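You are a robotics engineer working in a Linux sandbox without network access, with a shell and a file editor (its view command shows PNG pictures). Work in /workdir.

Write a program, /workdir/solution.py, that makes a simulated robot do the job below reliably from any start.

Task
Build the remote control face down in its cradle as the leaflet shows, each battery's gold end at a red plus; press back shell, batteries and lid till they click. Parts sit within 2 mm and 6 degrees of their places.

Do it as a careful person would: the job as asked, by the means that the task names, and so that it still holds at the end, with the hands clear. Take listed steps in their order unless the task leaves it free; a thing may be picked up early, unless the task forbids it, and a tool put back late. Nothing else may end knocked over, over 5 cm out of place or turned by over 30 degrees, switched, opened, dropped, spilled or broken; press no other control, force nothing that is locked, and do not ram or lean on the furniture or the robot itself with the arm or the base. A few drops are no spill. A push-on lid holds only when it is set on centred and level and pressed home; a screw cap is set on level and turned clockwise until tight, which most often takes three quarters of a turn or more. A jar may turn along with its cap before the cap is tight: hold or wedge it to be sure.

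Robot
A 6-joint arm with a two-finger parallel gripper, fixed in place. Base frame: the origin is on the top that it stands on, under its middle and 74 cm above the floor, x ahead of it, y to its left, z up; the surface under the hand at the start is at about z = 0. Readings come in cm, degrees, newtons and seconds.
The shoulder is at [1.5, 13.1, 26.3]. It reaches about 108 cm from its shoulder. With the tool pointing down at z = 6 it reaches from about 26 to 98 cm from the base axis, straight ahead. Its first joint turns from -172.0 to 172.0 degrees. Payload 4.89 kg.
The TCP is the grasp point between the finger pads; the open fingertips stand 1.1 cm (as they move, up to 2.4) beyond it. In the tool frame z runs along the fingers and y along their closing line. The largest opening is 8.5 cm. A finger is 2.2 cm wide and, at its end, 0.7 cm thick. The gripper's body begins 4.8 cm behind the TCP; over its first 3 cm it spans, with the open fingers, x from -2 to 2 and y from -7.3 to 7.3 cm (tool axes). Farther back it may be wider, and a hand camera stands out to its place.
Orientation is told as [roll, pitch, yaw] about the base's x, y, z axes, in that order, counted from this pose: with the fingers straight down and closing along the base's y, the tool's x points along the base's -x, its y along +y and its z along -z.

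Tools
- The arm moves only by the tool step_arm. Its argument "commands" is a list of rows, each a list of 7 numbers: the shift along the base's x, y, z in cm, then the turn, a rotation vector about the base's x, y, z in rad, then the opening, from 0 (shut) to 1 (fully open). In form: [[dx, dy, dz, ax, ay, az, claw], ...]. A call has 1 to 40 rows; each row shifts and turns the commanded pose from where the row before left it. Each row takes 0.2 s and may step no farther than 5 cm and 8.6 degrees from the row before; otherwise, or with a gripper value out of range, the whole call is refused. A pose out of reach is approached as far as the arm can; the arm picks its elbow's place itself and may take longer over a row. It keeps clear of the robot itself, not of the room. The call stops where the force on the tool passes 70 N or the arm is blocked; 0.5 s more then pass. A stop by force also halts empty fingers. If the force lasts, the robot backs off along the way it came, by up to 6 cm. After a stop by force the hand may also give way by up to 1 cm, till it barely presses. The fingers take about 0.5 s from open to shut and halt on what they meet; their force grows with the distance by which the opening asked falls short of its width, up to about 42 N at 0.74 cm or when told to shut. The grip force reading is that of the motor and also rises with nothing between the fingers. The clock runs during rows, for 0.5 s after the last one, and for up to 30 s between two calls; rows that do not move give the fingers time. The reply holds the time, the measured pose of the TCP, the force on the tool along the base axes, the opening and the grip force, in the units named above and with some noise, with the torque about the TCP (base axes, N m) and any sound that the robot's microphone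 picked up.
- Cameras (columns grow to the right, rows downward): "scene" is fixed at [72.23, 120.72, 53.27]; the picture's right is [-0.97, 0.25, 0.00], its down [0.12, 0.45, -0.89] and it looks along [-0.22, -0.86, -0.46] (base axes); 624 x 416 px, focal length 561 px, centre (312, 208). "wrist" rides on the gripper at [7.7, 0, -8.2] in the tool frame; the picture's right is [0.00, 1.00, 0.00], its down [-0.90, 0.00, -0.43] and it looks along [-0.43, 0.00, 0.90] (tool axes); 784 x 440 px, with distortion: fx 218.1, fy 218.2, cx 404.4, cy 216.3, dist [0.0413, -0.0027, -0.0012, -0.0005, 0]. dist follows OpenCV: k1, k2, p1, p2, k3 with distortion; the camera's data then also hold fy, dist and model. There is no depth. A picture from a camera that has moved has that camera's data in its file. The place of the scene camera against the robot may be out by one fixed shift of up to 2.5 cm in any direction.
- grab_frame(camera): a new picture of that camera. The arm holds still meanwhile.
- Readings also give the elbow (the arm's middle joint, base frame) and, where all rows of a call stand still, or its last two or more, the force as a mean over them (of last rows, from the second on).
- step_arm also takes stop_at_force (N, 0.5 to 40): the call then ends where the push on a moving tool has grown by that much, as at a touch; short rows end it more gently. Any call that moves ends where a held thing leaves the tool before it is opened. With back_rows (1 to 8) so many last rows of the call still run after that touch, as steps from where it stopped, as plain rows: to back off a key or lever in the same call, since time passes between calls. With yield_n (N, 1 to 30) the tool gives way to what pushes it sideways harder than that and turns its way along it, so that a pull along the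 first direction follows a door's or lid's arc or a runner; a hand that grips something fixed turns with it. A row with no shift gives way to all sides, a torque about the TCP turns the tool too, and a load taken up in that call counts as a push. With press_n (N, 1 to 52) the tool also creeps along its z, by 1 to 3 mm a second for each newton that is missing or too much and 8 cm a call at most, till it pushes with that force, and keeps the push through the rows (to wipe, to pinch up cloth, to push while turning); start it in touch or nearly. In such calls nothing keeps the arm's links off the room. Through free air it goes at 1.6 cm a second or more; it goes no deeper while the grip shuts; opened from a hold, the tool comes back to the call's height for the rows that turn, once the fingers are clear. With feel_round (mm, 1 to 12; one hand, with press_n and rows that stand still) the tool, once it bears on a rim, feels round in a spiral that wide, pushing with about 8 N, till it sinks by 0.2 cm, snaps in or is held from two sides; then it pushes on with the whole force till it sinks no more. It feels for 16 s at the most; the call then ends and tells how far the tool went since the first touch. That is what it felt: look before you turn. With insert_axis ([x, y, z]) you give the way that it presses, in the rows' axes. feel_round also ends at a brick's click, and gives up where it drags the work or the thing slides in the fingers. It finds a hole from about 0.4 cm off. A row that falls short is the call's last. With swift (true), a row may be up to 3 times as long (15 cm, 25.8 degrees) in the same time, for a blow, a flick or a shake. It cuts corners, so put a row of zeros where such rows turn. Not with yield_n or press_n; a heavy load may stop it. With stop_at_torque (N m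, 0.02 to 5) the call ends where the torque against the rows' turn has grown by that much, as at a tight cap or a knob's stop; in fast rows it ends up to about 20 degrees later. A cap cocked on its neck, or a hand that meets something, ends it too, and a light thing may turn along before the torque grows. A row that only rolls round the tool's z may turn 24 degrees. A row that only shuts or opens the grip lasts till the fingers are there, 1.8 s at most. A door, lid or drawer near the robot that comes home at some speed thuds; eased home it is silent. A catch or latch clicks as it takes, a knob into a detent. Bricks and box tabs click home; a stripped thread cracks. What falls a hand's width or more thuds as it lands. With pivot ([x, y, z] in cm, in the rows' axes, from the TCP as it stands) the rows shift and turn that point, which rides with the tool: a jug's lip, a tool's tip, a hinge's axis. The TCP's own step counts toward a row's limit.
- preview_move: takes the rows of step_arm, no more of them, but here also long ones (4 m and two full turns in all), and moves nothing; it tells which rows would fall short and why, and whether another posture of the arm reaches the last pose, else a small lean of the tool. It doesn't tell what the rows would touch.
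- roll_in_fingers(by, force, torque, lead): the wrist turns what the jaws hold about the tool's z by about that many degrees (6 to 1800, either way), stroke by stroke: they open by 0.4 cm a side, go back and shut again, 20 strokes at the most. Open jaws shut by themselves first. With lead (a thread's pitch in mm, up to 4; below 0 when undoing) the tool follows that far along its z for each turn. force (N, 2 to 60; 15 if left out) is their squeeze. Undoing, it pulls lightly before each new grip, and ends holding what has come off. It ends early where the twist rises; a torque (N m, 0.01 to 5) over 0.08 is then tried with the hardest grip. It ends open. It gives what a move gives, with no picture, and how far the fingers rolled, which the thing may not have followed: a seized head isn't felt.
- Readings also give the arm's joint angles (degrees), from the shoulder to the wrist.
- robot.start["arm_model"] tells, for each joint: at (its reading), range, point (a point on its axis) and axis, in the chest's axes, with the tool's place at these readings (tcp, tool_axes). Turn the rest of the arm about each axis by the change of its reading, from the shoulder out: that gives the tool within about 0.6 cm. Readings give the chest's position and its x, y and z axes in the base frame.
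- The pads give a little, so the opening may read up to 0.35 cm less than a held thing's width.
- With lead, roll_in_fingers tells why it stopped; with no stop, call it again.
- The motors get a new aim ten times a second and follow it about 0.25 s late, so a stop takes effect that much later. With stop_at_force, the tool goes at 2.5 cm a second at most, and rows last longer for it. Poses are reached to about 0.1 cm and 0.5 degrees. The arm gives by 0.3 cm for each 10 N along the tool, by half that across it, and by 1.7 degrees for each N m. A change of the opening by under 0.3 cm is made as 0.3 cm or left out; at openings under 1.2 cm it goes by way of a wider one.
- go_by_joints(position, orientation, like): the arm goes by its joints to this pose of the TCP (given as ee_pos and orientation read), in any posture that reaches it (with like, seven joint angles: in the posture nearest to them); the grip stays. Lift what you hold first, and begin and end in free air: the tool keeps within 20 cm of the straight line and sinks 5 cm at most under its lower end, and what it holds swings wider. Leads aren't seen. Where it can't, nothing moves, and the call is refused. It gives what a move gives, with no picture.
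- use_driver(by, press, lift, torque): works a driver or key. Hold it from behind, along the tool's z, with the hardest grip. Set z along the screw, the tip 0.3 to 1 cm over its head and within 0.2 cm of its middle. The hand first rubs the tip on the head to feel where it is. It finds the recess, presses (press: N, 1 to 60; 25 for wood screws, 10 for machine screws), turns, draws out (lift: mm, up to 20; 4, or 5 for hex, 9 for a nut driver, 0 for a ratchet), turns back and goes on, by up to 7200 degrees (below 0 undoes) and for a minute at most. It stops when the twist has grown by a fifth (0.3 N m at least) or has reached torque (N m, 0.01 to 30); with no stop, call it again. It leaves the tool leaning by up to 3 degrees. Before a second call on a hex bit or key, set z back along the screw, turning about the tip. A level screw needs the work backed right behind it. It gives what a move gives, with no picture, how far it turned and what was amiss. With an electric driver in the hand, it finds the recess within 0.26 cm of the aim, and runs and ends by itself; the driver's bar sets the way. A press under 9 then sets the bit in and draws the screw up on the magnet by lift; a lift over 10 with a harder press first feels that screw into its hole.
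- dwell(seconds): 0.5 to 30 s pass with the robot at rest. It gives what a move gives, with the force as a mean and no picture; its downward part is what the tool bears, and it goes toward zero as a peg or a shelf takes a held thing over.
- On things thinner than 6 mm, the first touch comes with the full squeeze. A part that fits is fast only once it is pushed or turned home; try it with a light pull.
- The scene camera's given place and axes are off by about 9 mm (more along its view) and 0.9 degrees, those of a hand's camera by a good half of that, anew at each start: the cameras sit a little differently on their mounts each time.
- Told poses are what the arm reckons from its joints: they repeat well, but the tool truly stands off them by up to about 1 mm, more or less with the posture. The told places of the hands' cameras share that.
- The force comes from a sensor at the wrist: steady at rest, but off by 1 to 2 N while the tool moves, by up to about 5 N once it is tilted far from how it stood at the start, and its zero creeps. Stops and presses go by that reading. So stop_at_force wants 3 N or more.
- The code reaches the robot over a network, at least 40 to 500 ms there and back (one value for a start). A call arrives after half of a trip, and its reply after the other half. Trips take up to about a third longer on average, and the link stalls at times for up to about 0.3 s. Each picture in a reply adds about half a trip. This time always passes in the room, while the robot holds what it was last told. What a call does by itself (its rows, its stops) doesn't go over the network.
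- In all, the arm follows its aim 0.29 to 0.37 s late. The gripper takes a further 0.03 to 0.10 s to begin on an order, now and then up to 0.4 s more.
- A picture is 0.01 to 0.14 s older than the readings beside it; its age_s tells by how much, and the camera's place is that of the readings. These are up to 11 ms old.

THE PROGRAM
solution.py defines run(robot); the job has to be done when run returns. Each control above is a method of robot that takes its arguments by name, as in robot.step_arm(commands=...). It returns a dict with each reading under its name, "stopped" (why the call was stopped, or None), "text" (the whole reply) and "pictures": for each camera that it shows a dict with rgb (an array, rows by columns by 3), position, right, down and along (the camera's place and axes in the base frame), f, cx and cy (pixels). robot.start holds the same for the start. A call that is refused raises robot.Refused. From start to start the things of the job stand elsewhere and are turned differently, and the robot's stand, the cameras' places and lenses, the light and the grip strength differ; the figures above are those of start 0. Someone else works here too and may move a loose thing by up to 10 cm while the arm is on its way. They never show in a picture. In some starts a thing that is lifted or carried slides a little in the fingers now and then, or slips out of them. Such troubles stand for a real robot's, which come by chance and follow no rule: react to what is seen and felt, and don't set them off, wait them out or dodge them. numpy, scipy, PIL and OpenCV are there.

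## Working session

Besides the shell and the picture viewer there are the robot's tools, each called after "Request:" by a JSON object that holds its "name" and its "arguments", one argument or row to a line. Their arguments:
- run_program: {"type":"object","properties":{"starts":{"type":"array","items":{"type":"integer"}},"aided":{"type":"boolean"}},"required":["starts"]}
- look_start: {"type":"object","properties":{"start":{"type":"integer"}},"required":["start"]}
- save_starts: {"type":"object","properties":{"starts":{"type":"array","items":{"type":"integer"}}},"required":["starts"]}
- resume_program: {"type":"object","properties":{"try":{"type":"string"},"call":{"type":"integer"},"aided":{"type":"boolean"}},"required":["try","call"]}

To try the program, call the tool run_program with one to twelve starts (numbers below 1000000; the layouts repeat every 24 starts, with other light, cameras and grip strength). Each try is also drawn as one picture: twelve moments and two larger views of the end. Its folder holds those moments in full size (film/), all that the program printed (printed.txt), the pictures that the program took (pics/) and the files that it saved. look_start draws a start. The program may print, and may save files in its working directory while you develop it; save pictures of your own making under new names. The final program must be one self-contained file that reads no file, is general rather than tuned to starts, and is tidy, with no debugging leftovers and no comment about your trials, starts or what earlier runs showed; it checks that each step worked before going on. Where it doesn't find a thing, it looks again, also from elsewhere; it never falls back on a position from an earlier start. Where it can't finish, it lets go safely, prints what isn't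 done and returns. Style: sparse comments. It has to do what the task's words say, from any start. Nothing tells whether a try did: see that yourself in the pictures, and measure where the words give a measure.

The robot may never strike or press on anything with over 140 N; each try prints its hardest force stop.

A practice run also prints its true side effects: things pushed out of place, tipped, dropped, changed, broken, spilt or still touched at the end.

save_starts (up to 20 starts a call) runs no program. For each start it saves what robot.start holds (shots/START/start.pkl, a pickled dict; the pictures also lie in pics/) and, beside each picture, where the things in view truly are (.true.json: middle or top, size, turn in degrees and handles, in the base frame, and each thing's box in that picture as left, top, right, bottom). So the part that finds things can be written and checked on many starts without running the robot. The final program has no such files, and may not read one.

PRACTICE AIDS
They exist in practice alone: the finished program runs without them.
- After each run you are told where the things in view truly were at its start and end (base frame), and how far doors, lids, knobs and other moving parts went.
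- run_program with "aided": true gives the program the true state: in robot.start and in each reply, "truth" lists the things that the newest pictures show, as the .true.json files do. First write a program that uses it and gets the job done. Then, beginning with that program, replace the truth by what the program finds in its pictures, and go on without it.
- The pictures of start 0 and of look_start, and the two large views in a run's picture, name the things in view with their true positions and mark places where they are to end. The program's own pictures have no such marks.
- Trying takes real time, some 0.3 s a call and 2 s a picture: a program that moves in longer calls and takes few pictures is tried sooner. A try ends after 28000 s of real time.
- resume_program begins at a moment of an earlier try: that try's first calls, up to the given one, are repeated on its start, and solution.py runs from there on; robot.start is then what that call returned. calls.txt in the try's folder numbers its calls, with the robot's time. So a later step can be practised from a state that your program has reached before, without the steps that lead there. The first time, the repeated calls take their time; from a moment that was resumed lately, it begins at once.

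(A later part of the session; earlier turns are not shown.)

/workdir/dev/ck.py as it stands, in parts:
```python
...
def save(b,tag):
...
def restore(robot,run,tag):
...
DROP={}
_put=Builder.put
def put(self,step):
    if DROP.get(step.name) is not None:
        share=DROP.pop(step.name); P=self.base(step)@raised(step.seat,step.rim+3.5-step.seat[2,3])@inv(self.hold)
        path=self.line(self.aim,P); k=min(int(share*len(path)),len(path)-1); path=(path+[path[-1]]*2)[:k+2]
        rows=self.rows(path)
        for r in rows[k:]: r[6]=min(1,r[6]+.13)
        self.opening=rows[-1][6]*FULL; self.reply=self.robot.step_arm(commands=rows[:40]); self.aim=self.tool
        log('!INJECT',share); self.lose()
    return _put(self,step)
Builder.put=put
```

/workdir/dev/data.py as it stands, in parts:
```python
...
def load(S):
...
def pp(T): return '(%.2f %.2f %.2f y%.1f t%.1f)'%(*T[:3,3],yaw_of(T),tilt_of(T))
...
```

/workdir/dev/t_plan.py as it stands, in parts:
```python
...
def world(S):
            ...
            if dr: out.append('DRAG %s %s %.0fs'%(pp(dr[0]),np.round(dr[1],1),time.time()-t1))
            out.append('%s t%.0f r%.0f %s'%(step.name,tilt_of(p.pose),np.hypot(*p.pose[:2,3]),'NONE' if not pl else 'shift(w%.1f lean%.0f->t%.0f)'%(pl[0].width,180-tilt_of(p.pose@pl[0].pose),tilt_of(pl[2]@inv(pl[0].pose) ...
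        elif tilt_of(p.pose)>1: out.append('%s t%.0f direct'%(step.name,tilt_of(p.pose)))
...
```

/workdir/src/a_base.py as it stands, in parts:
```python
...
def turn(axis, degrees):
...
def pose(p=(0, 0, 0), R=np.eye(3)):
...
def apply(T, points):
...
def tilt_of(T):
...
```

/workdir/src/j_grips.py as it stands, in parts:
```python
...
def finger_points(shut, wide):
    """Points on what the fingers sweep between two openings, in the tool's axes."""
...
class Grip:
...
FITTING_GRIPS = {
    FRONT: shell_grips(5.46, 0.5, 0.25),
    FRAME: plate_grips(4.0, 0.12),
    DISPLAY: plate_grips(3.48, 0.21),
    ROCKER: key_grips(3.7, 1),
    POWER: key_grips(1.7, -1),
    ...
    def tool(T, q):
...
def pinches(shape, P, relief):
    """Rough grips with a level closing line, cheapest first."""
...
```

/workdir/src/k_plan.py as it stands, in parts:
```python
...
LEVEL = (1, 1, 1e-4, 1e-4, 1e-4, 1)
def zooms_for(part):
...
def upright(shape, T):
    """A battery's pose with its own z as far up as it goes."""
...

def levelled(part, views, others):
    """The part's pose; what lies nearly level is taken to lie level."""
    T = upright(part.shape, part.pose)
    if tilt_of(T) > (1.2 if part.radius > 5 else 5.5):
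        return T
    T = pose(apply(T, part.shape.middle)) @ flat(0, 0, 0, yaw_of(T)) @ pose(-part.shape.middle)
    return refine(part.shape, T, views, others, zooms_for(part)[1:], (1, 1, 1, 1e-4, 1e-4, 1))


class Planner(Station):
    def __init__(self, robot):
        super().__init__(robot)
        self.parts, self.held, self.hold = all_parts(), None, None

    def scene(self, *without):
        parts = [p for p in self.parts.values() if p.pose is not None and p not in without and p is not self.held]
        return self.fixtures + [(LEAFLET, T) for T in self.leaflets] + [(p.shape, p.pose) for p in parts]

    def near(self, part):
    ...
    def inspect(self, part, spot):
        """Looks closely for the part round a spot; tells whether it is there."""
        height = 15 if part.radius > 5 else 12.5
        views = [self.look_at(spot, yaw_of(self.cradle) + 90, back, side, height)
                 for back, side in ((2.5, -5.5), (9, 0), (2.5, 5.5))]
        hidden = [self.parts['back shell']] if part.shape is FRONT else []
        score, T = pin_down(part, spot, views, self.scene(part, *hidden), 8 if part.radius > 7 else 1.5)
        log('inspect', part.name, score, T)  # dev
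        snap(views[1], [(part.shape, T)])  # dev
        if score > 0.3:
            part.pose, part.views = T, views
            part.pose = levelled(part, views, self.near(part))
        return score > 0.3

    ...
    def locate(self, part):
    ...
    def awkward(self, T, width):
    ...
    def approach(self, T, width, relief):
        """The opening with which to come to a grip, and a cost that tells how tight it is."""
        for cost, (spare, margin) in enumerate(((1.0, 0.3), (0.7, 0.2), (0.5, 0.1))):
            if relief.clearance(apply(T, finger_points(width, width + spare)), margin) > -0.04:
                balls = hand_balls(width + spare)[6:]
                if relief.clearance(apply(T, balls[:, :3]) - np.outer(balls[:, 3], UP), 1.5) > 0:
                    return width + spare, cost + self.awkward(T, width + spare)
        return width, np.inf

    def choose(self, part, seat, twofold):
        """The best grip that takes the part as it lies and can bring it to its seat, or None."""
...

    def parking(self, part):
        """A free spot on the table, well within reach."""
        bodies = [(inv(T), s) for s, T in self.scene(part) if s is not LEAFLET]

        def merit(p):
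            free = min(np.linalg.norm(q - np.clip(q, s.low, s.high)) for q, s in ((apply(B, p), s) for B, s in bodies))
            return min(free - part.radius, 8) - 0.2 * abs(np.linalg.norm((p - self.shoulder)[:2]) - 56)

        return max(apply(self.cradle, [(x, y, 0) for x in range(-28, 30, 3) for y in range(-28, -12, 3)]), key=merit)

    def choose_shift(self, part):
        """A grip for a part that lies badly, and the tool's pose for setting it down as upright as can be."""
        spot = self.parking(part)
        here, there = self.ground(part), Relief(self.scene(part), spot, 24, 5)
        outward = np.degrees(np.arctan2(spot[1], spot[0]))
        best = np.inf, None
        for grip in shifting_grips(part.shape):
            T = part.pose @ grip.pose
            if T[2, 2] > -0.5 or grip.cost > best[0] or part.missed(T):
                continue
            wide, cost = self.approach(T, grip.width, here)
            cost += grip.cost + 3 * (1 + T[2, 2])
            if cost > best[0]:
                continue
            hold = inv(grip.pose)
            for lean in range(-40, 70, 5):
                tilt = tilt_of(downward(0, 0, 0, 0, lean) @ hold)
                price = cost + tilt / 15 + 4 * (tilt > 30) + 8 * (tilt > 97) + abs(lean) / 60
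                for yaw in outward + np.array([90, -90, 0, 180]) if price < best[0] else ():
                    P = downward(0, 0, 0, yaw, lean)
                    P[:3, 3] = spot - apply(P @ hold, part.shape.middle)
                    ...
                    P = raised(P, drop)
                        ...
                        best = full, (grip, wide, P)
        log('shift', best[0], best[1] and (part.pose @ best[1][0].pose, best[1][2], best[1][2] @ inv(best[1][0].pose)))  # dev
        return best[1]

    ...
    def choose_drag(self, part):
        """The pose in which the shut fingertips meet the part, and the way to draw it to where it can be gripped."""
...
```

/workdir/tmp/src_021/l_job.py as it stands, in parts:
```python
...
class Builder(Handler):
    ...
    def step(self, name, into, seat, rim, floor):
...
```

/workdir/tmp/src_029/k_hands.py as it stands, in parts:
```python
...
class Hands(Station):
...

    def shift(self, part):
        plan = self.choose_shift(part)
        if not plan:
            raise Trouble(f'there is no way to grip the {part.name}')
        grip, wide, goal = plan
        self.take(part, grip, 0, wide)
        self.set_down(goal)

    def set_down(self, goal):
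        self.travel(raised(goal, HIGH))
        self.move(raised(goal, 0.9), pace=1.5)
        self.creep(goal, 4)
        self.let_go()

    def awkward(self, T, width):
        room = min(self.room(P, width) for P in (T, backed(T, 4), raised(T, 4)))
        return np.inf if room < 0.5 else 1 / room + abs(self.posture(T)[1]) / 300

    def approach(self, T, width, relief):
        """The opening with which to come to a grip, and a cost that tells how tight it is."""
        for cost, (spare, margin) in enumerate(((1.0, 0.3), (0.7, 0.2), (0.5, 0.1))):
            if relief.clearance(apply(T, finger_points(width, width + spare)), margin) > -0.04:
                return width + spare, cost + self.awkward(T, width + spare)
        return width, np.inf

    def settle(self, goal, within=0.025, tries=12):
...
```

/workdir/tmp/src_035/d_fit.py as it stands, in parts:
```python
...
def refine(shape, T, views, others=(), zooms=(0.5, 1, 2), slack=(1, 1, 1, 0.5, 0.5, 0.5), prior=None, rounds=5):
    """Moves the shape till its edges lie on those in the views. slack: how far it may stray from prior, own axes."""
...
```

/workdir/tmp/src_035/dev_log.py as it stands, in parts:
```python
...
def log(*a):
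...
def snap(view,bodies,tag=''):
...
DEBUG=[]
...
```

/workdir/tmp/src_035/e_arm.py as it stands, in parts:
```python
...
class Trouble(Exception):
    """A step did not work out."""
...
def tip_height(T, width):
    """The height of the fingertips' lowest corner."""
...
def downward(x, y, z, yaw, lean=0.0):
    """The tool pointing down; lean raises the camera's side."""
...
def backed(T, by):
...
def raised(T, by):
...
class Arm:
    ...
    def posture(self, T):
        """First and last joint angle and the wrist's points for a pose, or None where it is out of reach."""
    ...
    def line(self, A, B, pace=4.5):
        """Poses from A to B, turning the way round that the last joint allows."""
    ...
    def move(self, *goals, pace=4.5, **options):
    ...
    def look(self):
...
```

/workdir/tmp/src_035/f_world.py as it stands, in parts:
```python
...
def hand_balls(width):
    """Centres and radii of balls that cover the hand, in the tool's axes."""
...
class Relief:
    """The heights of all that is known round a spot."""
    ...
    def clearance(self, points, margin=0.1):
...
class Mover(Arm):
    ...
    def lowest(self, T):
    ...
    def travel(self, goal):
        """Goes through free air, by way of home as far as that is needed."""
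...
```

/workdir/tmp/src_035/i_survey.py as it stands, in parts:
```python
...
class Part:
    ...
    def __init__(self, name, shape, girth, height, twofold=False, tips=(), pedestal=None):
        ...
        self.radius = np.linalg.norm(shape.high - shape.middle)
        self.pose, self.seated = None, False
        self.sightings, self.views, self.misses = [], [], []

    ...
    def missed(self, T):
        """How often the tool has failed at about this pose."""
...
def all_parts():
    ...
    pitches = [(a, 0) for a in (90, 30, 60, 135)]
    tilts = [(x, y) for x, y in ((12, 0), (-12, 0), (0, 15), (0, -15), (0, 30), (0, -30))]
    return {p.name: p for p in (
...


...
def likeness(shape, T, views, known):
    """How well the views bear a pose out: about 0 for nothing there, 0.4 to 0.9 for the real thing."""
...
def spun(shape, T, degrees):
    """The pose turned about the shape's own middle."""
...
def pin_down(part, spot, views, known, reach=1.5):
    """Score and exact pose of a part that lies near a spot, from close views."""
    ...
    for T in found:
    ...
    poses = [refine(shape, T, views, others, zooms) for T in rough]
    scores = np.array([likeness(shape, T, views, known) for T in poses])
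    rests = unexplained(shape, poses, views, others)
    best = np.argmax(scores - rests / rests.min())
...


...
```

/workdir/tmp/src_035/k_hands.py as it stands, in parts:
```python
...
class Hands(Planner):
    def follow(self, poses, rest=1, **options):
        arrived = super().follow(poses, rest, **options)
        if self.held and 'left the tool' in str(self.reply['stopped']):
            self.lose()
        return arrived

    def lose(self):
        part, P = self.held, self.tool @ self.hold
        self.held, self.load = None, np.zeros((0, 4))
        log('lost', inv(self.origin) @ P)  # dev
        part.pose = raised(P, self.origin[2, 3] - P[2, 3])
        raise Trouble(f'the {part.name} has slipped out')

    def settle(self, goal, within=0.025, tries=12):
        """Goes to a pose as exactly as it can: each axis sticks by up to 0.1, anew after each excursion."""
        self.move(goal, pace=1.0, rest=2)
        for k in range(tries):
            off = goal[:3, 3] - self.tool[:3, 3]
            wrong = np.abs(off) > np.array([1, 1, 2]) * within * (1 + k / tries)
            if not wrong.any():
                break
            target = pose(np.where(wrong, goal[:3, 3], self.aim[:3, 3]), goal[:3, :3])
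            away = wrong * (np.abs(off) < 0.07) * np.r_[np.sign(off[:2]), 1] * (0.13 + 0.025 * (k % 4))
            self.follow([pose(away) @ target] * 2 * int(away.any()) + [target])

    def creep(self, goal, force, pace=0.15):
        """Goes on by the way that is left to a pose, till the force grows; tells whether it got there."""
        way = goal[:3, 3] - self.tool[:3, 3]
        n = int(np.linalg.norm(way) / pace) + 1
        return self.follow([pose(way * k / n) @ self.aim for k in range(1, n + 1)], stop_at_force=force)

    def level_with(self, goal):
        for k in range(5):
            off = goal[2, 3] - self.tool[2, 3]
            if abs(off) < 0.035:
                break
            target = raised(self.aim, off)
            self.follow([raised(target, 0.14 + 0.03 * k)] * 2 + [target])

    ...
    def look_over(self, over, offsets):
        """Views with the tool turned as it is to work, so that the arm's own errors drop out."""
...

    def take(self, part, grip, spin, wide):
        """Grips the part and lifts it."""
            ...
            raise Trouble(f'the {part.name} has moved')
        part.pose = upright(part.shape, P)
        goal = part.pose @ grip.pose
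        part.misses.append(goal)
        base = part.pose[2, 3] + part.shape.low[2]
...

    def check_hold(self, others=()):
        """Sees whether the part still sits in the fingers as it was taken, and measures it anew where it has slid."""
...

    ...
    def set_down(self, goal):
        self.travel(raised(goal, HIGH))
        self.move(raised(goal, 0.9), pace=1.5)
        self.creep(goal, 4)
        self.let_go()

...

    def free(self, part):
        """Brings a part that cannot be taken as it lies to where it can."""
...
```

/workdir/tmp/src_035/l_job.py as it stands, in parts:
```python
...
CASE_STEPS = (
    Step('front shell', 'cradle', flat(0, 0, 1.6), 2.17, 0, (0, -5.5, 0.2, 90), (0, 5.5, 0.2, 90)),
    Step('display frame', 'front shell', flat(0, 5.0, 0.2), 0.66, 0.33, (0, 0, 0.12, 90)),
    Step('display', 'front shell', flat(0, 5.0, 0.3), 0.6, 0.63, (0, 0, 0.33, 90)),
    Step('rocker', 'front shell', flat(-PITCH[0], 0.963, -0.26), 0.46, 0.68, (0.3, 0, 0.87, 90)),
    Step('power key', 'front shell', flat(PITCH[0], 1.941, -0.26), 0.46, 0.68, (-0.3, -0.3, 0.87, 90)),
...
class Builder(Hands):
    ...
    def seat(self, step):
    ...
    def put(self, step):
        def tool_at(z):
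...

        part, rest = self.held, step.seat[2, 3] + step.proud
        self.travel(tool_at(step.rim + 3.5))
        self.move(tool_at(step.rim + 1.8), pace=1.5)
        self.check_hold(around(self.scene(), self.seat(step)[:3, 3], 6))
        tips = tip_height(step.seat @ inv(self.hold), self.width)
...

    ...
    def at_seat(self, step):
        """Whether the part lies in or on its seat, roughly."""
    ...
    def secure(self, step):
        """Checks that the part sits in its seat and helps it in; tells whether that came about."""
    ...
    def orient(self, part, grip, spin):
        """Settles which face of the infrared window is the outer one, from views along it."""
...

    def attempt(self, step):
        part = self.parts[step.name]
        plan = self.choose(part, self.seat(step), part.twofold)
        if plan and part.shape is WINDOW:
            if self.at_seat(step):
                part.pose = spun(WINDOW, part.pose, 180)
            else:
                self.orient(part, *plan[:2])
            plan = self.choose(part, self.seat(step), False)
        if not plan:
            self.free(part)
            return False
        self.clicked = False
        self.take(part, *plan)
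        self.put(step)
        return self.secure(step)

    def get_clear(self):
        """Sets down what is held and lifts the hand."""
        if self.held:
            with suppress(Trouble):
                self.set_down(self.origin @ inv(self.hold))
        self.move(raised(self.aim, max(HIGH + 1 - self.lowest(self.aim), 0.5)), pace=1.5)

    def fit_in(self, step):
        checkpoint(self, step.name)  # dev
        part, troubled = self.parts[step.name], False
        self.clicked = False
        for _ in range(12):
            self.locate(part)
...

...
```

```bash
cd /workdir; cat > dev/ed.py <<'E'
def sub(f,a,b,n=1):
    s=open('/workdir/src/'+f).read(); assert s.count(a)>=1,(f,a); open('/workdir/src/'+f,'w').write(s.replace(a,b) if n==0 else s.replace(a,b,n))
def block(f,start,end,new):
    """replace from start up to (not including) end; end None = to the file's end"""
    s=open('/workdir/src/'+f).read(); i=s.index(start); j=len(s) if end is None else s.index(end,i+1)
    open('/workdir/src/'+f,'w').write(s[:i]+new+s[j:])
E
PYTHONPATH=dev python3 - <<'E'
from ed import *
block('k_plan.py','def levelled','class Planner','''def is_level(T, within=0.5):
    return abs(tilt_of(T) - 90) > 90 - within


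def levelled(part, views, others):
    """The part's pose; what lies nearly level is taken to lie level."""
    T = upright(part.shape, part.pose)
    if not is_level(T, 1.2 if part.radius > 5 else 5.5):
        return T
    R = Rotation.align_vectors([UP * np.sign(T[2, 2])], [T[:3, 2]])[0].as_matrix() @ T[:3, :3]
    T = pose(apply(T, part.shape.middle) - R @ part.shape.middle, R)
    return refine(part.shape, T, views, others, zooms_for(part)[1:], (1, 1, 1, 1e-4, 1e-4, 1))


''')
sub('k_plan.py','''        return self.fixtures + [(LEAFLET, T) for T in self.leaflets] + [(p.shape, p.pose) for p in parts]
''','''        return [*self.fixtures, *zip(STANDS, self.trays), *((LEAFLET, T) for T in self.leaflets),
                *((p.shape, p.pose) for p in parts)]
''')
sub('k_plan.py','''        score, T = pin_down(part, spot, views, self.scene(part, *hidden), 8 if part.radius > 7 else 1.5)
''','''        score, T = pin_down(part, spot, views, self.scene(part, *hidden), 8 if part.radius > 7 else part.doubt)
''')
sub('k_plan.py','''            part.pose, part.views = T, views
''','''            part.pose, part.views, part.doubt = T, views, 1.5
''')
sub('i_survey.py','''        self.pose, self.seated = None, False
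''','''        self.pose, self.doubt, self.seated = None, 1.5, False
''')
sub('i_survey.py','''(0, 30), (0, -30))]''','''(0, 30), (0, -30), (0, 180))]''')
sub('k_plan.py','''relief.clearance(apply(T, balls[:, :3]) - np.outer(balls[:, 3], UP), 1.5) > 0:''','''relief.clearance(apply(T, balls[:, :3]) - np.outer(balls[:, 3], UP), 1.5) > -0.3:''')
sub('k_plan.py','''            return min(free - part.radius, 8) - 0.2 * abs(np.linalg.norm((p - self.shoulder)[:2]) - 56)
''','''            return min(free - part.radius, 8) - 0.2 * abs(np.linalg.norm((p - self.shoulder)[:2]) - 56) \\
                - 0.05 * np.linalg.norm(p - part.middle)
''')
block('k_plan.py','        for grip in shifting_grips','        log(\'shift\'','''        for grip in pinches(part.shape, part.pose, here) + FITTING_GRIPS[part.shape]:
            T = part.pose @ grip.pose
            if T[2, 2] > -0.5 or grip.cost > best[0] or part.missed(T):
                continue
            wide, cost = self.approach(T, grip.width, here)
            cost += grip.cost + 3 * (1 + T[2, 2])
            hold = inv(grip.pose)
            for lean in range(-45, 65, 5) if cost < best[0] else ():
                tilt = tilt_of(upright(part.shape, downward(0, 0, 0, 0, lean) @ hold))
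                price = cost + np.interp(tilt, (0, 25, 35, 72, 100, 180), (0, 1.5, 6, 9, 20, 40)) + abs(lean) / 60
                for yaw in outward + np.array([90, -90, 0, 180]) if price < best[0] else ():
                    P = downward(0, 0, 0, yaw, lean)
                    P[:3, 3] = spot - apply(P @ hold, part.shape.middle)
                    P = raised(P, 0.05 - apply(P @ hold, part.shape.a)[:, 2].min())
                    drop = max(0.05 - there.clearance(apply(P, finger_points(grip.width, grip.width + 0.7))), 0)
                    P = raised(P, drop)
                    full = price + 2 * drop + self.awkward(P, wide)
                    if full < best[0]:
                        best = full, (grip, wide, P)
''')
sub('k_plan.py','''    def parking(self, part):''','''    def neighbours(self, part, margin):
        """The loose parts within margin of a part; without a margin, those that lie on it."""
        own = Relief([(part.shape, part.pose)], part.middle)

        def meets(other):
            points = apply(other.pose, other.shape.points())
            under = own.under(points, margin)
            return ((under > 0.05) & (points[:, 2] > under + 0.2 - 9 * margin)).any()

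        return [p for p in self.parts.values()
                if p.pose is not None and p.shape is not FILTER and not p.seated and p is not part and meets(p)]

    def parking(self, part):''')

block('k_hands.py','    def follow(','    def settle','''    def follow(self, poses, rest=1, **options):
        arrived = super().follow(poses, rest, **options)
        if self.held and 'left the tool' in str(self.reply['stopped']):
            stop = np.argmin([sum(gap(T, self.tool) * np.array([1, 0.1])) for T in poses])
            self.lose(poses[max(stop - 2, 0)])
        return arrived

    def lose(self, T):
        """Notes that the load has fallen from the tool at about a pose."""
        part, P = self.held, T @ self.hold
        middle = apply(P, part.shape.middle)
        ground = Relief(self.scene(), middle, 2).under(middle, 1.0)
        self.held, self.load = None, np.zeros((0, 4))
        log('lost', inv(self.origin) @ P)  # dev
        part.pose, part.doubt = raised(P, ground + 0.3 - middle[2]), 5.0
        raise Trouble(f'the {part.name} has slipped out')

    def carry(self, goal):
        """Takes the load to a pose, low over what lies on the way."""
        path = [self.aim] + self.line(self.aim, goal, 2.0)
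        relief = Relief([b for b in self.scene() if b[0] is not LEAFLET], path[len(path) // 2][:3, 3], len(path) + 20, 3)
        balls = np.vstack([hand_balls(self.opening), self.load])
        centres = np.array([apply(T, balls[:, :3]) for T in path])
        lacks = (np.maximum(relief.under(centres, 1.5), 1.2) + 0.9 + balls[:, 3] - centres[..., 2]).max(1)
        steps = np.abs(np.subtract.outer(*[np.arange(len(path))] * 2))
        rises = np.maximum(lacks - np.maximum(steps - 2, 0), 0).max(1)
        stops = [raised(T, rise) for T, rise in zip(path, rises)] + [goal]
        room = min(2.0, self.room(self.aim) - 0.05, self.room(goal) - 0.05)
        if not (min(map(self.room, stops)) > room and self.move(*stops, pace=2.5)):
            log('!travel', room, min(map(self.room, stops)))  # dev
            self.rise_to(HIGH + 0.2)
            self.travel(raised(goal, max(HIGH + 0.2 - self.lowest(goal), 0)))
            self.move(goal, pace=1.5)

    def rise_to(self, height):
        self.move(raised(self.aim, max(height - self.lowest(self.aim), 0.5)), pace=1.5)

''')
block('k_hands.py','    def take(','    def check_hold','''    def reach_for(self, part, grip, wide):
        """Brings the open fingers round the part, after a last look at it."""
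        over, level = backed(part.pose @ grip.pose, 3.2), is_level(part.pose)
        self.opening = wide
        self.travel(raised(over, 1.5))
        views = self.look_over(over, ((0, 4), (0, -4), (-3, 0), (0, 0)))
        P = refine(part.shape, part.pose, views + part.views * (not level), self.near(part), zooms_for(part),
                   LEVEL if level else (1, 1, 1, 1, 1, 1))
        score = likeness(part.shape, P, views[-2:], self.scene(part))
        log('take', part.name, score, P, *gap(P, part.pose))  # dev
        if score < 0.4 * part.score or gap(P, part.pose)[0] > 0.4:
            part.misses.append(part.pose @ grip.pose)
            raise Trouble(f'the {part.name} has moved')
        if part.shape is BATTERY:
            P = P @ pose(R=turn('y', Rotation.from_matrix(P[:3, :3].T @ part.pose[:3, :3]).as_rotvec(degrees=True)[1]))
        part.pose, goal = P, P @ grip.pose
        part.misses.append(goal)
        self.settle(backed(goal, 1.0), 0.05, 3)
        if grip.ground is not None and (level or grip.rough):
            tips = tip_height(goal, grip.width) - grip.ground
            touched = not self.creep(backed(goal, (tip_height(goal, wide) - tips + 0.3) / goal[2, 2]), 3, 0.12)
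            rise = tip_height(self.tool, self.width) - tips
            log('ground', rise)  # dev
            if touched and abs(rise) < 0.25:
                part.pose, goal = raised(part.pose, rise), raised(goal, rise)
        else:
            self.creep(goal, 6, 0.25)
        if self.tool[2, 3] > goal[2, 3] + 0.25:
            raise Trouble(f'the fingers do not get round the {part.name}')
        self.level_with(goal)
        log('at grip', (inv(goal) @ self.tool)[:3, 3], self.reply['stopped'])  # dev
        if DEBUG: snap(self.look(), [(part.shape, part.pose)])  # dev

    def take(self, part, grip, wide):
        """Grips the part and lifts it."""
        self.reach_for(part, grip, wide)
        for opening in np.arange(grip.width - 0.27, 0, -0.35)[:4 if grip.rough else 1]:
            self.grip(opening)
            log('gripped', self.width, grip.width, self.reply['grip_force'], self.reply['ft_force'])  # dev
            if self.reply['grip_force'] > 2.5:
                break
        if self.reply['grip_force'] < 2.5 or not grip.rough and abs(self.width - grip.width) > 0.17:
            self.grip(wide)
            self.move(backed(self.aim, 1.5), pace=1.0)
            raise Trouble(f'the {part.name} is not held')
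        self.held, self.hold, self.origin = part, inv(self.tool) @ part.pose, part.pose
        self.hold[1, 3] -= (self.hold @ grip.pose)[1, 3]
        self.load = np.c_[apply(self.hold, part.shape.points(2.0)), np.zeros(len(part.shape.points(2.0)))]
        self.move(raised(self.aim, 1.0), pace=0.5, rest=0)
        self.rise_to(2.1)
        part.misses.pop()

''')
sub('k_hands.py','''            self.lose()
        axes''','''            self.lose(self.tool)
        axes''')
sub('k_hands.py','''        self.travel(raised(goal, HIGH))
        self.move(raised(goal, 0.9), pace=1.5)
''','''        self.carry(raised(goal, 2.2))
        self.move(raised(goal, 0.9), pace=1.5)
''')
block('k_hands.py','    def free(',None,'''    def shift(self, part):
        """Moves a part to a free spot, as upright as can be; tells whether there was a way to."""
        plan = self.choose_shift(part)
        if plan:
            self.take(part, *plan[:2])
            self.set_down(plan[2])
            part.doubt = 3.0
            self.rise_to(HIGH)
        return bool(plan)

    def clear_round(self, part, margin):
        """Moves a loose part that is in the way of another; tells whether there was one."""
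        return any(self.inspect(other, other.middle) and other in self.neighbours(part, margin) and self.shift(other)
                   for other in self.neighbours(part, margin))

    def free(self, part):
        """Brings a part that cannot be taken as it lies to where it can."""
        if len(part.misses) % 4 < 3 and self.shift(part) or self.clear_round(part, 1.5):
            return
        drag = self.choose_drag(part)
        if drag:
            self.drag(part, *drag)
        elif not self.shift(part):
            raise Trouble(f'there is no way to grip the {part.name}')
''')
sub('k_plan.py','part.pose, part.views, part.doubt = T, views, 1.5','part.pose, part.views, part.score, part.doubt = T, views, score, 1.5')
sub('i_survey.py','self.pose, self.doubt, self.seated = None, 1.5, False','self.pose, self.score, self.doubt, self.seated = None, 0.0, 1.5, False')
sub('l_job.py','''        self.travel(tool_at(step.rim + 3.5))
        self.move(tool_at(step.rim + 1.8), pace=1.5)
''','''        self.carry(tool_at(step.rim + 1.8))
''')
block('l_job.py','    def attempt(','    def fit_in','''    def attempt(self, step):
        part = self.parts[step.name]
        if self.clear_round(part, 0):
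            return False
        plan = self.choose(part, self.seat(step), part.twofold)
        if plan and part.shape is WINDOW:
            if self.at_seat(step):
                part.pose = spun(WINDOW, part.pose, 180)
            else:
                self.orient(part, *plan[:2])
            plan = self.choose(part, self.seat(step), False)
        if not plan:
            self.free(part)
            return False
        grip, spin, wide = plan
        part.pose, self.clicked = spun(part.shape, part.pose, spin), False
        self.take(part, grip, wide)
        self.put(step)
        return self.secure(step)

    def get_clear(self):
        """Sets down what is held and lifts the hand."""
        if self.held:
            with suppress(Trouble):
                self.set_down(self.origin @ inv(self.hold))
        self.rise_to(HIGH + 1)

''')
sub('l_job.py','for _ in range(12):','for _ in range(20):')
E
python3 - <<'E'
import re
s=open('/workdir/dev/ck.py').read()
s=s[:s.index('DROP={}')]+'''DROP={}
_put=Builder.put
def put(self,step):
    if DROP.get(step.name):
        share=DROP[step.name].pop(0); move=self.move
        def broken(*goals,pace=4.5,**o):
            self.move=move; del self.__dict__['move']
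            poses=[self.aim]
            for g in goals: poses+=self.line(poses[-1],g,pace)
            path=poses[1:]; k=min(int(share*len(path)),len(path)-1); path=(path+[path[-1]]*3)[:k+4]
            rows=self.rows(path)
            for r in rows[k:]: r[6]=min(1,r[6]+.13)
            self.opening=rows[-1][6]*FULL
            for i in range(0,len(rows),40): self.reply=self.robot.step_arm(commands=rows[i:i+40])
            self.aim=self.tool; log('!INJECT',share); self.lose(path[k+1])
        self.move=broken
    return _put(self,step)
Builder.put=put
'''
open('/workdir/dev/ck.py','w').write(s)
E
sed -i 's/pl\[2\]@inv(pl\[0\].pose)))))/pl[2]@inv(pl[0].pose)))))/' dev/t_plan.py
export OMP_NUM_THREADS=1 OPENBLAS_NUM_THREADS=1; cd dev; (time python3 t_plan.py $(seq 24 35)) > ../tmp/a.txt 2>&1 & (time python3 t_plan.py $(seq 36 47)) > ../tmp/b.txt 2>&1; wait; cat ../tmp/a.txt ../tmp/b.txt
```

```text
L0 power key t0 r100 shift(w1.4 lean15->t0) | first battery t6 direct
L1 front shell t9 direct | key mat t13 r33 shift(w5.6 lean0->t3)
L2 front shell t7 direct | display t7 direct | rocker t17 r62 shift(w1.5 lean15->t4)
L3 front shell t29 r92 shift(w3.9 lean30->t12) | back shell t2 direct
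L4 front shell t4 direct | power key t44 r81 shift(w1.9 lean0->t1)
L5 front shell t3 direct
L6 
L7 
L8 infrared window t43 r32 NONE | first battery t0 r28 shift(w1.0 lean15->t0)
L9 front shell t7 direct
L10 
L11 rocker t179 r76 shift(w3.7 lean45->t74) | first battery t0 r29 shift(w1.0 lean15->t0)

real	0m14.422s
user	0m10.890s
sys	0m0.104s
L12 power key t0 r54 shift(w1.7 lean15->t0) | key mat t0 r48 shift(w1.8 lean0->t0) | first battery t0 r31 shift(w1.0 lean30->t0)
L13 front shell t5 direct | rocker t52 r83 shift(w3.7 lean15->t7)
L14 front shell t4 direct | key mat t12 direct | infrared window t0 r33 shift(w0.8 lean0->t0)
L15 key mat t30 r56 shift(w3.8 lean15->t5)
L16 rocker t0 r100 shift(w1.4 lean15->t0) | second battery t0 r50 shift(w1.0 lean0->t0)
L17 infrared window t0 r73 shift(w0.8 lean0->t0)
L18 front shell t6 direct | infrared window t89 r34 shift(w2.2 lean58->t6)
L19 front shell t1 direct | rocker t80 r55 shift(w3.7 lean30->t11) | first battery t0 r31 shift(w1.0 lean15->t0) | second battery t0 r31 shift(w1.0 lean15->t0)
L20 front shell t8 direct | second battery t16 r32 shift(w1.0 lean15->t6)
L21 front shell t6 direct | rocker t0 r99 shift(w3.7 lean15->t0) | second battery t13 direct
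L22 front shell t0 r100 shift(w5.9 lean0->t5) | second battery t0 r29 shift(w1.0 lean15->t0)
L23 key mat t10 r47 shift(w5.0 lean15->t0)

real	0m19.148s
user	0m15.260s
sys	0m0.141s
```

```bash
cd /workdir; PYTHONPATH=dev python3 - <<'E'
from ed import *
sub('k_hands.py','''        if part.shape is BATTERY:
            P = P @ pose(R=turn('y', Rotation.from_matrix(P[:3, :3].T @ part.pose[:3, :3]).as_rotvec(degrees=True)[1]))
        part.pose, goal = P, P @ grip.pose
''','''        part.pose = upright(part.shape, P)
        goal = part.pose @ grip.pose
''')
E
python3 - <<'E'
import json,glob
for f in sorted(glob.glob('/workdir/shots/8/pics/*.true.json')):
    for t in json.load(open(f)):
        if 'infra' in str(t) or 'battery' in str(t): print(t)
E
cd dev; export OMP_NUM_THREADS=1; python3 - <<'E'
from t_plan import *
b=world(32); p=b.parts['infrared window']; print(pp(p.pose)); 
for n,q in b.parts.items(): print(n, q.pose is not None and pp(q.pose))
for s in CASE_STEPS[:6]: b.parts[s.name].pose=b.seat(s)
here=b.ground(p); G=pinches(p.shape,p.pose,here); print(len(G))
import collections
c=collections.Counter()
for g in G:
    T=p.pose@g.pose; c[(b.posture(T) is not None, b.room(T)>.5, b.approach(T,g.width,here)[1]<99)]+=1
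print(c)
E
```

```text
(31.92 -0.61 -0.65 y121.1 t43.4)
filter (25.74 2.11 0.00 y45.2 t0.0)
circuit board (44.64 18.39 1.46 y-136.3 t0.0)
battery lid (39.59 9.14 1.54 y-134.3 t0.0)
front shell (81.33 43.25 1.48 y-111.4 t0.0)
back shell (80.12 48.43 -0.04 y-150.1 t0.0)
display (65.56 43.12 1.42 y-128.5 t0.0)
display frame (71.29 38.27 1.45 y46.5 t0.0)
key mat (28.88 25.85 -0.13 y120.5 t0.0)
rocker (43.48 37.47 -0.15 y74.6 t0.0)
power key (56.93 31.73 0.69 y51.2 t0.0)
infrared window (31.92 -0.61 -0.65 y121.1 t43.4)
first battery (17.23 21.69 0.41 y90.7 t0.0)
second battery (36.22 15.47 1.37 y-134.3 t0.0)
4
Counter({(False, False, False): 4})
```

```bash
cd /workdir; PYTHONPATH=dev python3 - <<'E'
from ed import *
sub('i_survey.py','''    scores = np.array([likeness(shape, T, views, known) for T in poses])
''','''    relief = Relief(others, apply(level, shape.middle))
    sunk = [np.percentile(relief.under(q, 0) - q[:, 2], 90) for q in (apply(T, shape.points()) for T in poses)]
    scores = np.array([likeness(shape, T, views, known) for T in poses]) - np.clip(np.array(sunk) - 0.3, 0, 0.3)
''')
E
cat dev/t_pin.py; dev/R 035_start59 'rocker' 'rocker'
```

```text
from data import *
from i_survey import *
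import sys
TN={'filter':'clogged filter','rocker':'temperature rocker','first battery':'black battery','second battery':'black battery'}
only=sys.argv[1].split(',')
for S in map(int,sys.argv[2:]):
    eye,V,T,st=loadall(S); base=st['fixtures']+[(LEAFLET,L) for L in st['leaflets']]; out=[]; t0=time.time()
    parts=all_parts(); res={}
    for n,P in pickle.load(open(f'/workdir/tmp/sight{S}.pkl','rb')).items(): parts[n].pose=P
    for n,p in parts.items():
        if n=='filter' or p.pose is None or (only!=['all'] and not any(o in n for o in only)): continue
        t=min([t for t in T if t['name']==TN.get(n,n)],key=lambda t:np.linalg.norm(p.middle-t['centre']))
        vs=[v for v in V if v.tag==t['name'] and np.linalg.norm(v.target-t['centre'])<1][:3]
        if not vs: out.append(n+' noviews'); continue
        known=base+[(q.shape,q.pose) for q in parts.values() if q is not p and q.pose is not None and not (n=='front shell' and q.name=='back shell')]
        sc,P=pin_down(p,p.middle,vs,known,8 if 'shell' in n else 1.5); p.pose=P; res[n]=(P,sc,p.rivals,t)
        d=p.middle-t['centre']; bat='ttery' in n and 'lid' not in n
        dy=0 if bat else wrap(yaw_of(P)-t['yaw']); dt=0 if bat else tilt_of(P)-t['tilt']
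        if p.twofold: dy=wrap(2*dy)/2
        bad=np.abs(d).max()>.22 or (abs(dy)>2.5 and t['tilt']<20) or abs(dt)>3 or sc<.3
        if bad: out.append('%s %.2f d%s y%.0f t%.0f/%d'%(n,sc,np.round(d,1),dy,tilt_of(P),t['tilt']))
    if only==['all']: pickle.dump(res,open(f'/workdir/tmp/pin{S}.pkl','wb'))
    print(S,' | '.join(out).replace('0.','.'),'%.0fs'%(time.time()-t0),flush=True)
== checkpoint rocker call 187
```

Request:
{"name": "resume_program", "arguments": {
  "try": "035_start59",
  "call": 187,
  "aided": true
}}

```text
start 59: the program ran to its end; ended at 452 s after 100 calls; force stops 0; side effects: none; picture: runs/036_start59/film.png
truly, at the start (base frame, cm): front shell middle [75.4, 54.1, 2.2], turned -56.0 degrees; display frame middle [76.4, 32.7, 1.7], turned -135.0 degrees; display middle [70.8, 37.7, 1.7], turned -130.0 degrees; key mat middle [41.9, 17.1, 1.2], turned -136.0 degrees; temperature rocker middle [62.8, 43.6, 0.4], turned 136.0 degrees; power key middle [84.8, 44.7, 0.4], turned 14.0 degrees; infrared window middle [47.8, -5.6, 0.6], turned -3.0 degrees; circuit board middle [48.7, 10.1, 2.1], turned -138.0 degrees; back shell middle [69.3, 55.6, 0.8], turned -101.0 degrees; black battery middle [44.1, 28.0, 0.5], turned -168.0 degrees; black battery middle [22.8, 17.1, 0.5], turned 149.0 degrees; battery lid middle [43.4, 1.0, 1.7], turned -136.0 degrees; remote control leaflet middle [74.0, -0.7, 13.3], turned -128.0 degrees; parts board middle [42.9, 8.6, 0.8], turned -136.0 degrees; clogged filter middle [29.3, -1.7, 0.8], turned -45.0 degrees; filter cassette leaflet middle [34.1, -38.4, 13.3], turned -135.0 degrees
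truly, at the end (base frame, cm): front shell middle [55.8, 23.4, 2.2], turned -135.0 degrees; display frame middle [59.3, 19.9, 2.0], turned -135.0 degrees; display middle [59.3, 19.9, 2.1], turned -135.0 degrees; key mat middle [41.9, 17.1, 1.2], turned -136.0 degrees; temperature rocker middle [57.7, 24.0, 1.8], turned 45.0 degrees; power key middle [84.8, 44.7, 0.4], turned 14.0 degrees; infrared window middle [47.8, -5.6, 0.6], turned -3.0 degrees; circuit board middle [48.7, 10.1, 2.1], turned -138.0 degrees; back shell middle [69.3, 55.6, 0.8], turned -101.0 degrees; black battery middle [44.1, 28.0, 0.5], turned -168.0 degrees; black battery middle [22.8, 17.1, 0.5], turned 149.0 degrees; battery lid middle [43.4, 1.0, 1.7], turned -136.0 degrees; parts board middle [68.8, 32.5, 0.8], turned -132.0 degrees; parts board middle [42.9, 8.6, 0.8], turned -136.0 degrees; remote control leaflet middle [74.0, -0.7, 13.3], turned -128.0 degrees; clogged filter middle [29.3, -1.7, 0.8], turned -45.0 degrees
```

```bash
cd /workdir; dev/L | cut -c1-170
```

```text
== checkpoint rocker call 187
inspect rocker .80 (62.78 43.57 .83 y43.2 t179.0) # 1
shift 16.59 [(61.96 44.35 2.37 y-43.0 t135.0) (44.52 43.29 2.10 y44.2 t120.0) (43.25 42.04 1.40 y44.5 t75.0)]
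take rocker .68 (62.70 43.68 .83 y-39.8 t180.0) .14 1.42
ground .03
at grip [-.13 -.03 .17] None
gripped 3.64 3.70 7.60 [1.10 .10 1.30]
inspect rocker .70 (43.18 41.99 .70 y-134.8 t80.8) # 2
shift 3.19 [(42.03 40.89 2.53 y44.0 t165.0) (43.97 42.75 2.12 y44.2 t120.0) (42.99 41.80 .11 y-134.9 t5.8)]
take rocker .70 (43.20 41.98 .63 y-135.1 t80.1) .07 .75
ground .01
at grip [-.01 .02 -.02] None
gripped 3.64 3.71 10.30 [.10 -.80 3.30]
inspect rocker .70 (42.99 41.81 -.08 y43.6 t1.1) # 3
take rocker .63 (43.00 41.83 -.08 y-136.1 t0.0) .02 .00
ground .02
at grip [.00 .00 -.01] None
gripped 3.64 3.70 6.30 [.00 -.70 .90]
hold .21 [.00 .00 -.04] [.10 .03 .00] 3.64 7.60 # 4 # 5
put (.01 .01 .92 y-.2 t0.3) .87 [.70 -.80 .60]
sighted .59 (.05 .03 .00 y1.0 t0.0) # 6
touch .00
```

```bash
cd /workdir; cat >> dev/ck.py <<'E'

import k_plan
def upset(b,name,want=150):
    part=b.parts[name]; real=k_plan.tilt_of
    for k in range(3):
        b.locate(part)
        if real(part.pose)>want: break
        try:
            k_plan.tilt_of=lambda T:180-real(T)
            plan=b.choose_shift(part); k_plan.tilt_of=real
            b.take(part,*plan[:2]); b.set_down(plan[2]); part.doubt=3; b.rise_to(HIGH)
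        except Trouble as t: log('!upset',t); b.get_clear()
        finally: k_plan.tilt_of=real
    part.misses=[]; log('== upset',name,part.pose)
E
cat > solution.py <<'E'
import sys; sys.path[:0]=['/workdir/src','/workdir/dev']
from ck import *
def run(robot):
    b=restore(robot,'035_start59','display_frame')
    for n in ('display frame','display','key mat','circuit board','battery lid','back shell'):
        try: upset(b,n)
        except Trouble as t: log('!',t)
    save(b,'display_frame')
E
grep checkpoint runs/035_start59/log.txt
```

```text
== checkpoint front_shell call 27
== checkpoint display_frame call 103
== checkpoint display call 144
== checkpoint rocker call 187
```

Request:
{"name": "resume_program", "arguments": {
  "try": "035_start59",
  "call": 103,
  "aided": true
}}

```text
start 59: the program ran to its end; ended at 1179 s after 518 calls; force stops 0; side effects: none; picture: runs/037_start59/film.png
truly, at the start (base frame, cm): front shell middle [75.4, 54.1, 2.2], turned -56.0 degrees; display frame middle [76.4, 32.7, 1.7], turned -135.0 degrees; display middle [70.8, 37.7, 1.7], turned -130.0 degrees; key mat middle [41.9, 17.1, 1.2], turned -136.0 degrees; temperature rocker middle [62.8, 43.6, 0.4], turned 136.0 degrees; power key middle [84.8, 44.7, 0.4], turned 14.0 degrees; infrared window middle [47.8, -5.6, 0.6], turned -3.0 degrees; circuit board middle [48.7, 10.1, 2.1], turned -138.0 degrees; back shell middle [69.3, 55.6, 0.8], turned -101.0 degrees; black battery middle [44.1, 28.0, 0.5], turned -168.0 degrees; black battery middle [22.8, 17.1, 0.5], turned 149.0 degrees; battery lid middle [43.4, 1.0, 1.7], turned -136.0 degrees; remote control leaflet middle [74.0, -0.7, 13.3], turned -128.0 degrees; parts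 board middle [42.9, 8.6, 0.8], turned -136.0 degrees; clogged filter middle [29.3, -1.7, 0.8], turned -45.0 degrees; filter cassette leaflet middle [34.1, -38.4, 13.3], turned -135.0 degrees
truly, at the end (base frame, cm): front shell middle [55.8, 23.4, 2.2], turned -135.0 degrees; display frame middle [43.8, 42.5, 0.2], turned 41.0 degrees; display middle [50.3, 51.8, 0.2], turned -137.0 degrees; key mat middle [29.7, 39.7, 0.4], turned -17.0 degrees; temperature rocker middle [62.8, 43.6, 0.4], turned 136.0 degrees; power key middle [84.8, 44.7, 0.4], turned 14.0 degrees; infrared window middle [47.8, -5.6, 0.6], turned -3.0 degrees; circuit board middle [48.8, 44.3, 0.5], turned -136.0 degrees; back shell middle [57.9, 61.0, 0.8], turned -130.0 degrees; black battery middle [44.1, 28.0, 0.5], turned -168.0 degrees; black battery middle [22.8, 17.1, 0.5], turned 149.0 degrees; battery lid middle [44.8, 39.0, 0.3], turned -45.0 degrees; parts board middle [68.8, 32.5, 0.8], turned -132.0 degrees
```

```bash
cd /workdir; dev/L | cut -c1-170 | grep -v "^at grip\|^ground"
```

```text
inspect display frame .65 (76.39 32.74 1.51 y45.3 t0.3) # 1
shift 13.72 [(75.68 32.03 3.40 y45.0 t135.0) (44.34 43.11 2.74 y44.2 t120.0) (42.84 41.65 2.26 y44.5 t105.0)]
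take display frame .50 (76.34 32.67 1.51 y45.7 t0.0) .08 .33
gripped 4.00 4.01 20.20 [.20 -1.30 .80]
inspect display frame .59 (44.23 43.09 .10 y44.6 t1.0) # 2
shift 14.38 [(43.51 42.38 2.34 y45.0 t135.0) (44.58 43.34 2.65 y44.2 t120.0) (42.84 41.65 2.26 y43.8 t105.0)]
take display frame .57 (44.17 42.95 .11 y44.4 t0.0) .16 .16
gripped 4.00 4.01 20.60 [.40 -1.50 .60]
inspect display frame .66 (44.25 43.01 .01 y44.1 t2.7) # 3
shift 14.83 [(43.50 42.39 2.34 y40.0 t135.0) (44.66 43.40 2.71 y44.2 t120.0) (42.84 41.65 2.38 y48.3 t105.0)]
take display frame .55 (44.21 42.96 -.01 y43.7 t0.0) .07 .40
gripped 4.00 4.05 19.90 [.20 -1.30 3.70]
== upset display frame (42.83 41.66 2.52 y48.5 t104.9)
inspect display .83 (70.79 37.74 1.50 y-129.6 t1.4) # 4
shift 14.15 [(69.91 38.45 3.46 y-40.0 t135.0) (50.75 51.03 2.40 y-43.2 t120.0) (49.16 52.53 1.82 y-133.1 t105.0)]
take display .72 (70.72 37.77 1.50 y-129.7 t0.0) .07 .12
gripped 3.88 3.87 20.80 [.70 -1.10 .80]
inspect display .40 (50.22 51.48 -.07 y47.0 t2.1) # 5
shift 15.72 [(49.38 52.25 2.34 y-43.0 t135.0) (51.06 50.74 2.25 y-43.2 t120.0) (49.16 52.53 1.78 y46.7 t105.0)]
take display .38 (50.28 51.36 -.06 y46.3 t0.0) .14 .68
gripped 3.88 3.87 19.70 [1.10 -1.30 .80]
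inspect display .88 (50.41 51.26 .04 y-135.3 t0.7) # 6
shift 15.55 [(49.61 52.05 2.35 y-45.0 t135.0) (51.03 50.77 2.31 y-43.2 t120.0) (49.16 52.53 1.83 y-133.7 t105.0)]
take display .80 (50.35 51.31 .00 y-135.6 t0.0) .08 .12
gripped 3.88 3.87 20.40 [1.00 -.60 1.40]
== upset display (49.16 52.49 1.96 y-133.7 t104.8)
inspect key mat .73 (41.89 17.18 .72 y-135.8 t0.2) # 7
shift 14.17 [(40.70 17.28 3.13 y-46.0 t135.0) (32.22 38.67 3.15 y51.1 t120.0) (30.01 37.18 2.90 y-38.7 t105.0)]
take key mat .48 (41.88 17.20 .73 y-135.8 t0.0) .02 .08
gripped 3.36 3.41 11.10 [.60 -1.10 .80]
inspect key mat .02 (29.48 40.73 1.15 y31.9 t18.1) # 8
!near [(29.71 39.73 -.10 y165.7 t0.0)]
inspect key mat .23 (29.70 39.71 -.11 y163.3 t0.7) # 9
stock [[filter .59] [circuit b .92] [battery l .92] [back shel .84] [display .26] [display f .14] [key mat .15] [rocker .56] [power key .72] [infrared  .61] [first bat .4
inspect key mat -.13 (29.68 39.72 -.17 y163.2 t0.8) # 10
stock [[filter .79] [circuit b .84] [battery l .92] [back shel .84] [display .18] [display f .11] [key mat .22] [rocker .49] [power key .68] [infrared  .69] [first bat .5
inspect key mat .22 (29.70 39.72 -.16 y163.2 t0.8) # 11
! the key mat is not to be found
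inspect circuit board .85 (48.68 10.13 1.59 y-137.7 t0.2) # 12
shift 14.21 [(48.64 10.18 3.43 y-48.0 t135.0) (48.10 45.11 5.16 y-45.7 t120.0) (46.85 46.39 5.56 y-135.4 t105.0)]
take circuit board .75 (48.64 10.15 1.60 y-137.6 t0.0) .05 .06
gripped 4.60 4.60 20.70 [-.20 -1.00 .80]
inspect circuit board .27 (47.68 46.41 2.43 y38.8 t2.8) # 13
!near [(48.23 45.98 1.07 y42.9 t0.0)]
inspect circuit board .60 (48.19 46.08 .86 y43.3 t0.7) # 14
shift 14.46 [(47.09 47.27 2.70 y-47.0 t135.0) (48.35 44.84 6.43 y-45.7 t120.0) (46.83 46.41 5.34 y44.7 t105.0)]
take circuit board .48 (48.11 46.15 .87 y43.3 t0.0) .11 .09
gripped 4.60 4.60 20.00 [.10 -.80 .80]
lost (-.02 .06 .34 y-.1 t0.1)
!upset the circuit board has slipped out
inspect circuit board .61 (47.75 45.97 .87 y37.9 t0.4) # 15
shift 14.41 [(47.65 46.11 2.70 y-52.0 t135.0) (48.09 45.11 5.02 y-45.7 t120.0) (46.83 46.41 5.32 y44.3 t105.0)]
take circuit board .49 (47.68 46.05 .87 y37.8 t0.0) .11 .19
gripped 4.60 4.59 20.00 [-.10 -1.00 1.40]
== upset circuit board (46.78 46.44 5.52 y44.5 t105.1)
inspect battery lid .86 (43.40 1.06 1.62 y-135.6 t1.6) # 16
shift 13.85 [(42.72 1.72 3.59 y-46.0 t135.0) (44.54 38.89 3.12 y41.1 t120.0) (42.93 37.48 2.72 y-48.5 t105.0)]
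take battery lid .75 (43.35 1.09 1.63 y-136.0 t0.0) .05 .37
gripped 3.08 3.09 20.10 [.20 -1.40 1.00]
inspect battery lid .39 (44.22 39.10 1.22 y135.4 t2.5) # 17
shift 13.81 [(43.59 38.42 3.11 y46.0 t135.0) (44.54 38.89 3.11 y41.1 t120.0) (42.93 37.48 2.71 y131.1 t105.0)]
take battery lid -.09 (44.51 39.12 1.15 y135.5 t0.0) .26 .50
!upset the battery lid has moved
inspect battery lid .78 (44.72 39.07 .18 y136.8 t9.0) # 18
shift 14.86 [(43.05 40.55 1.84 y140.0 t122.0) (41.48 36.14 3.50 y41.1 t135.0) (43.04 37.58 1.70 y35.4 t111.8)]
take battery lid .65 (44.72 39.09 .16 y136.8 t9.9) .02 .90
!upset the fingers do not get round the battery lid
== upset battery lid (44.72 39.09 .16 y136.8 t9.9)
inspect back shell .88 (69.27 55.62 .01 y-100.6 t0.2) # 19
shift 13.77 [(67.86 55.90 2.16 y-11.0 t135.0) (56.88 61.91 9.13 y-41.4 t120.0) (55.04 63.55 8.29 y-131.0 t105.0)]
take back shell .75 (69.23 55.66 .00 y-100.6 t0.0) .06 .03
gripped 5.52 5.50 20.20 [.50 -1.70 1.10]
inspect back shell -.04 (47.75 70.43 5.98 y-42.3 t20.4) # 20
!near [(58.27 60.86 -.40 y-129.4 t0.0) (58.02 60.86 .00 y-129.4 t0.0)]
inspect back shell .63 (58.11 60.86 -.11 y-131.2 t0.9) # 21
shift 13.99 [(57.00 61.80 1.99 y-41.0 t135.0) (56.88 61.92 9.12 y-41.4 t120.0) (55.04 63.55 8.28 y-131.5 t105.0)]
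take back shell .56 (58.04 60.90 -.18 y-131.2 t0.0) .08 .15
gripped 5.48 5.48 20.50 [.40 -1.40 .70]
inspect back shell -.05 (48.24 70.38 5.44 y-46.1 t21.2) # 22
!near [(59.80 60.16 .00 y-126.1 t0.0)]
inspect back shell .87 (59.73 60.09 .04 y-126.3 t0.2) # 23
shift 13.91 [(58.56 60.94 2.16 y-36.0 t135.0) (56.86 61.94 9.14 y-41.4 t120.0) (55.04 63.55 8.29 y-131.7 t105.0)]
take back shell .78 (59.70 60.12 .04 y-126.4 t0.1) .04 .11
gripped 5.48 5.49 20.30 [.40 -1.70 1.40]
== upset back shell (55.06 63.52 8.56 y-131.2 t104.8)
== checkpoint display_frame call 621
```

```bash
cd /workdir; dev/P 037_start59:1,2,3,5,6,9,14,17,18,21,23,8
```

```text
(no output)
```

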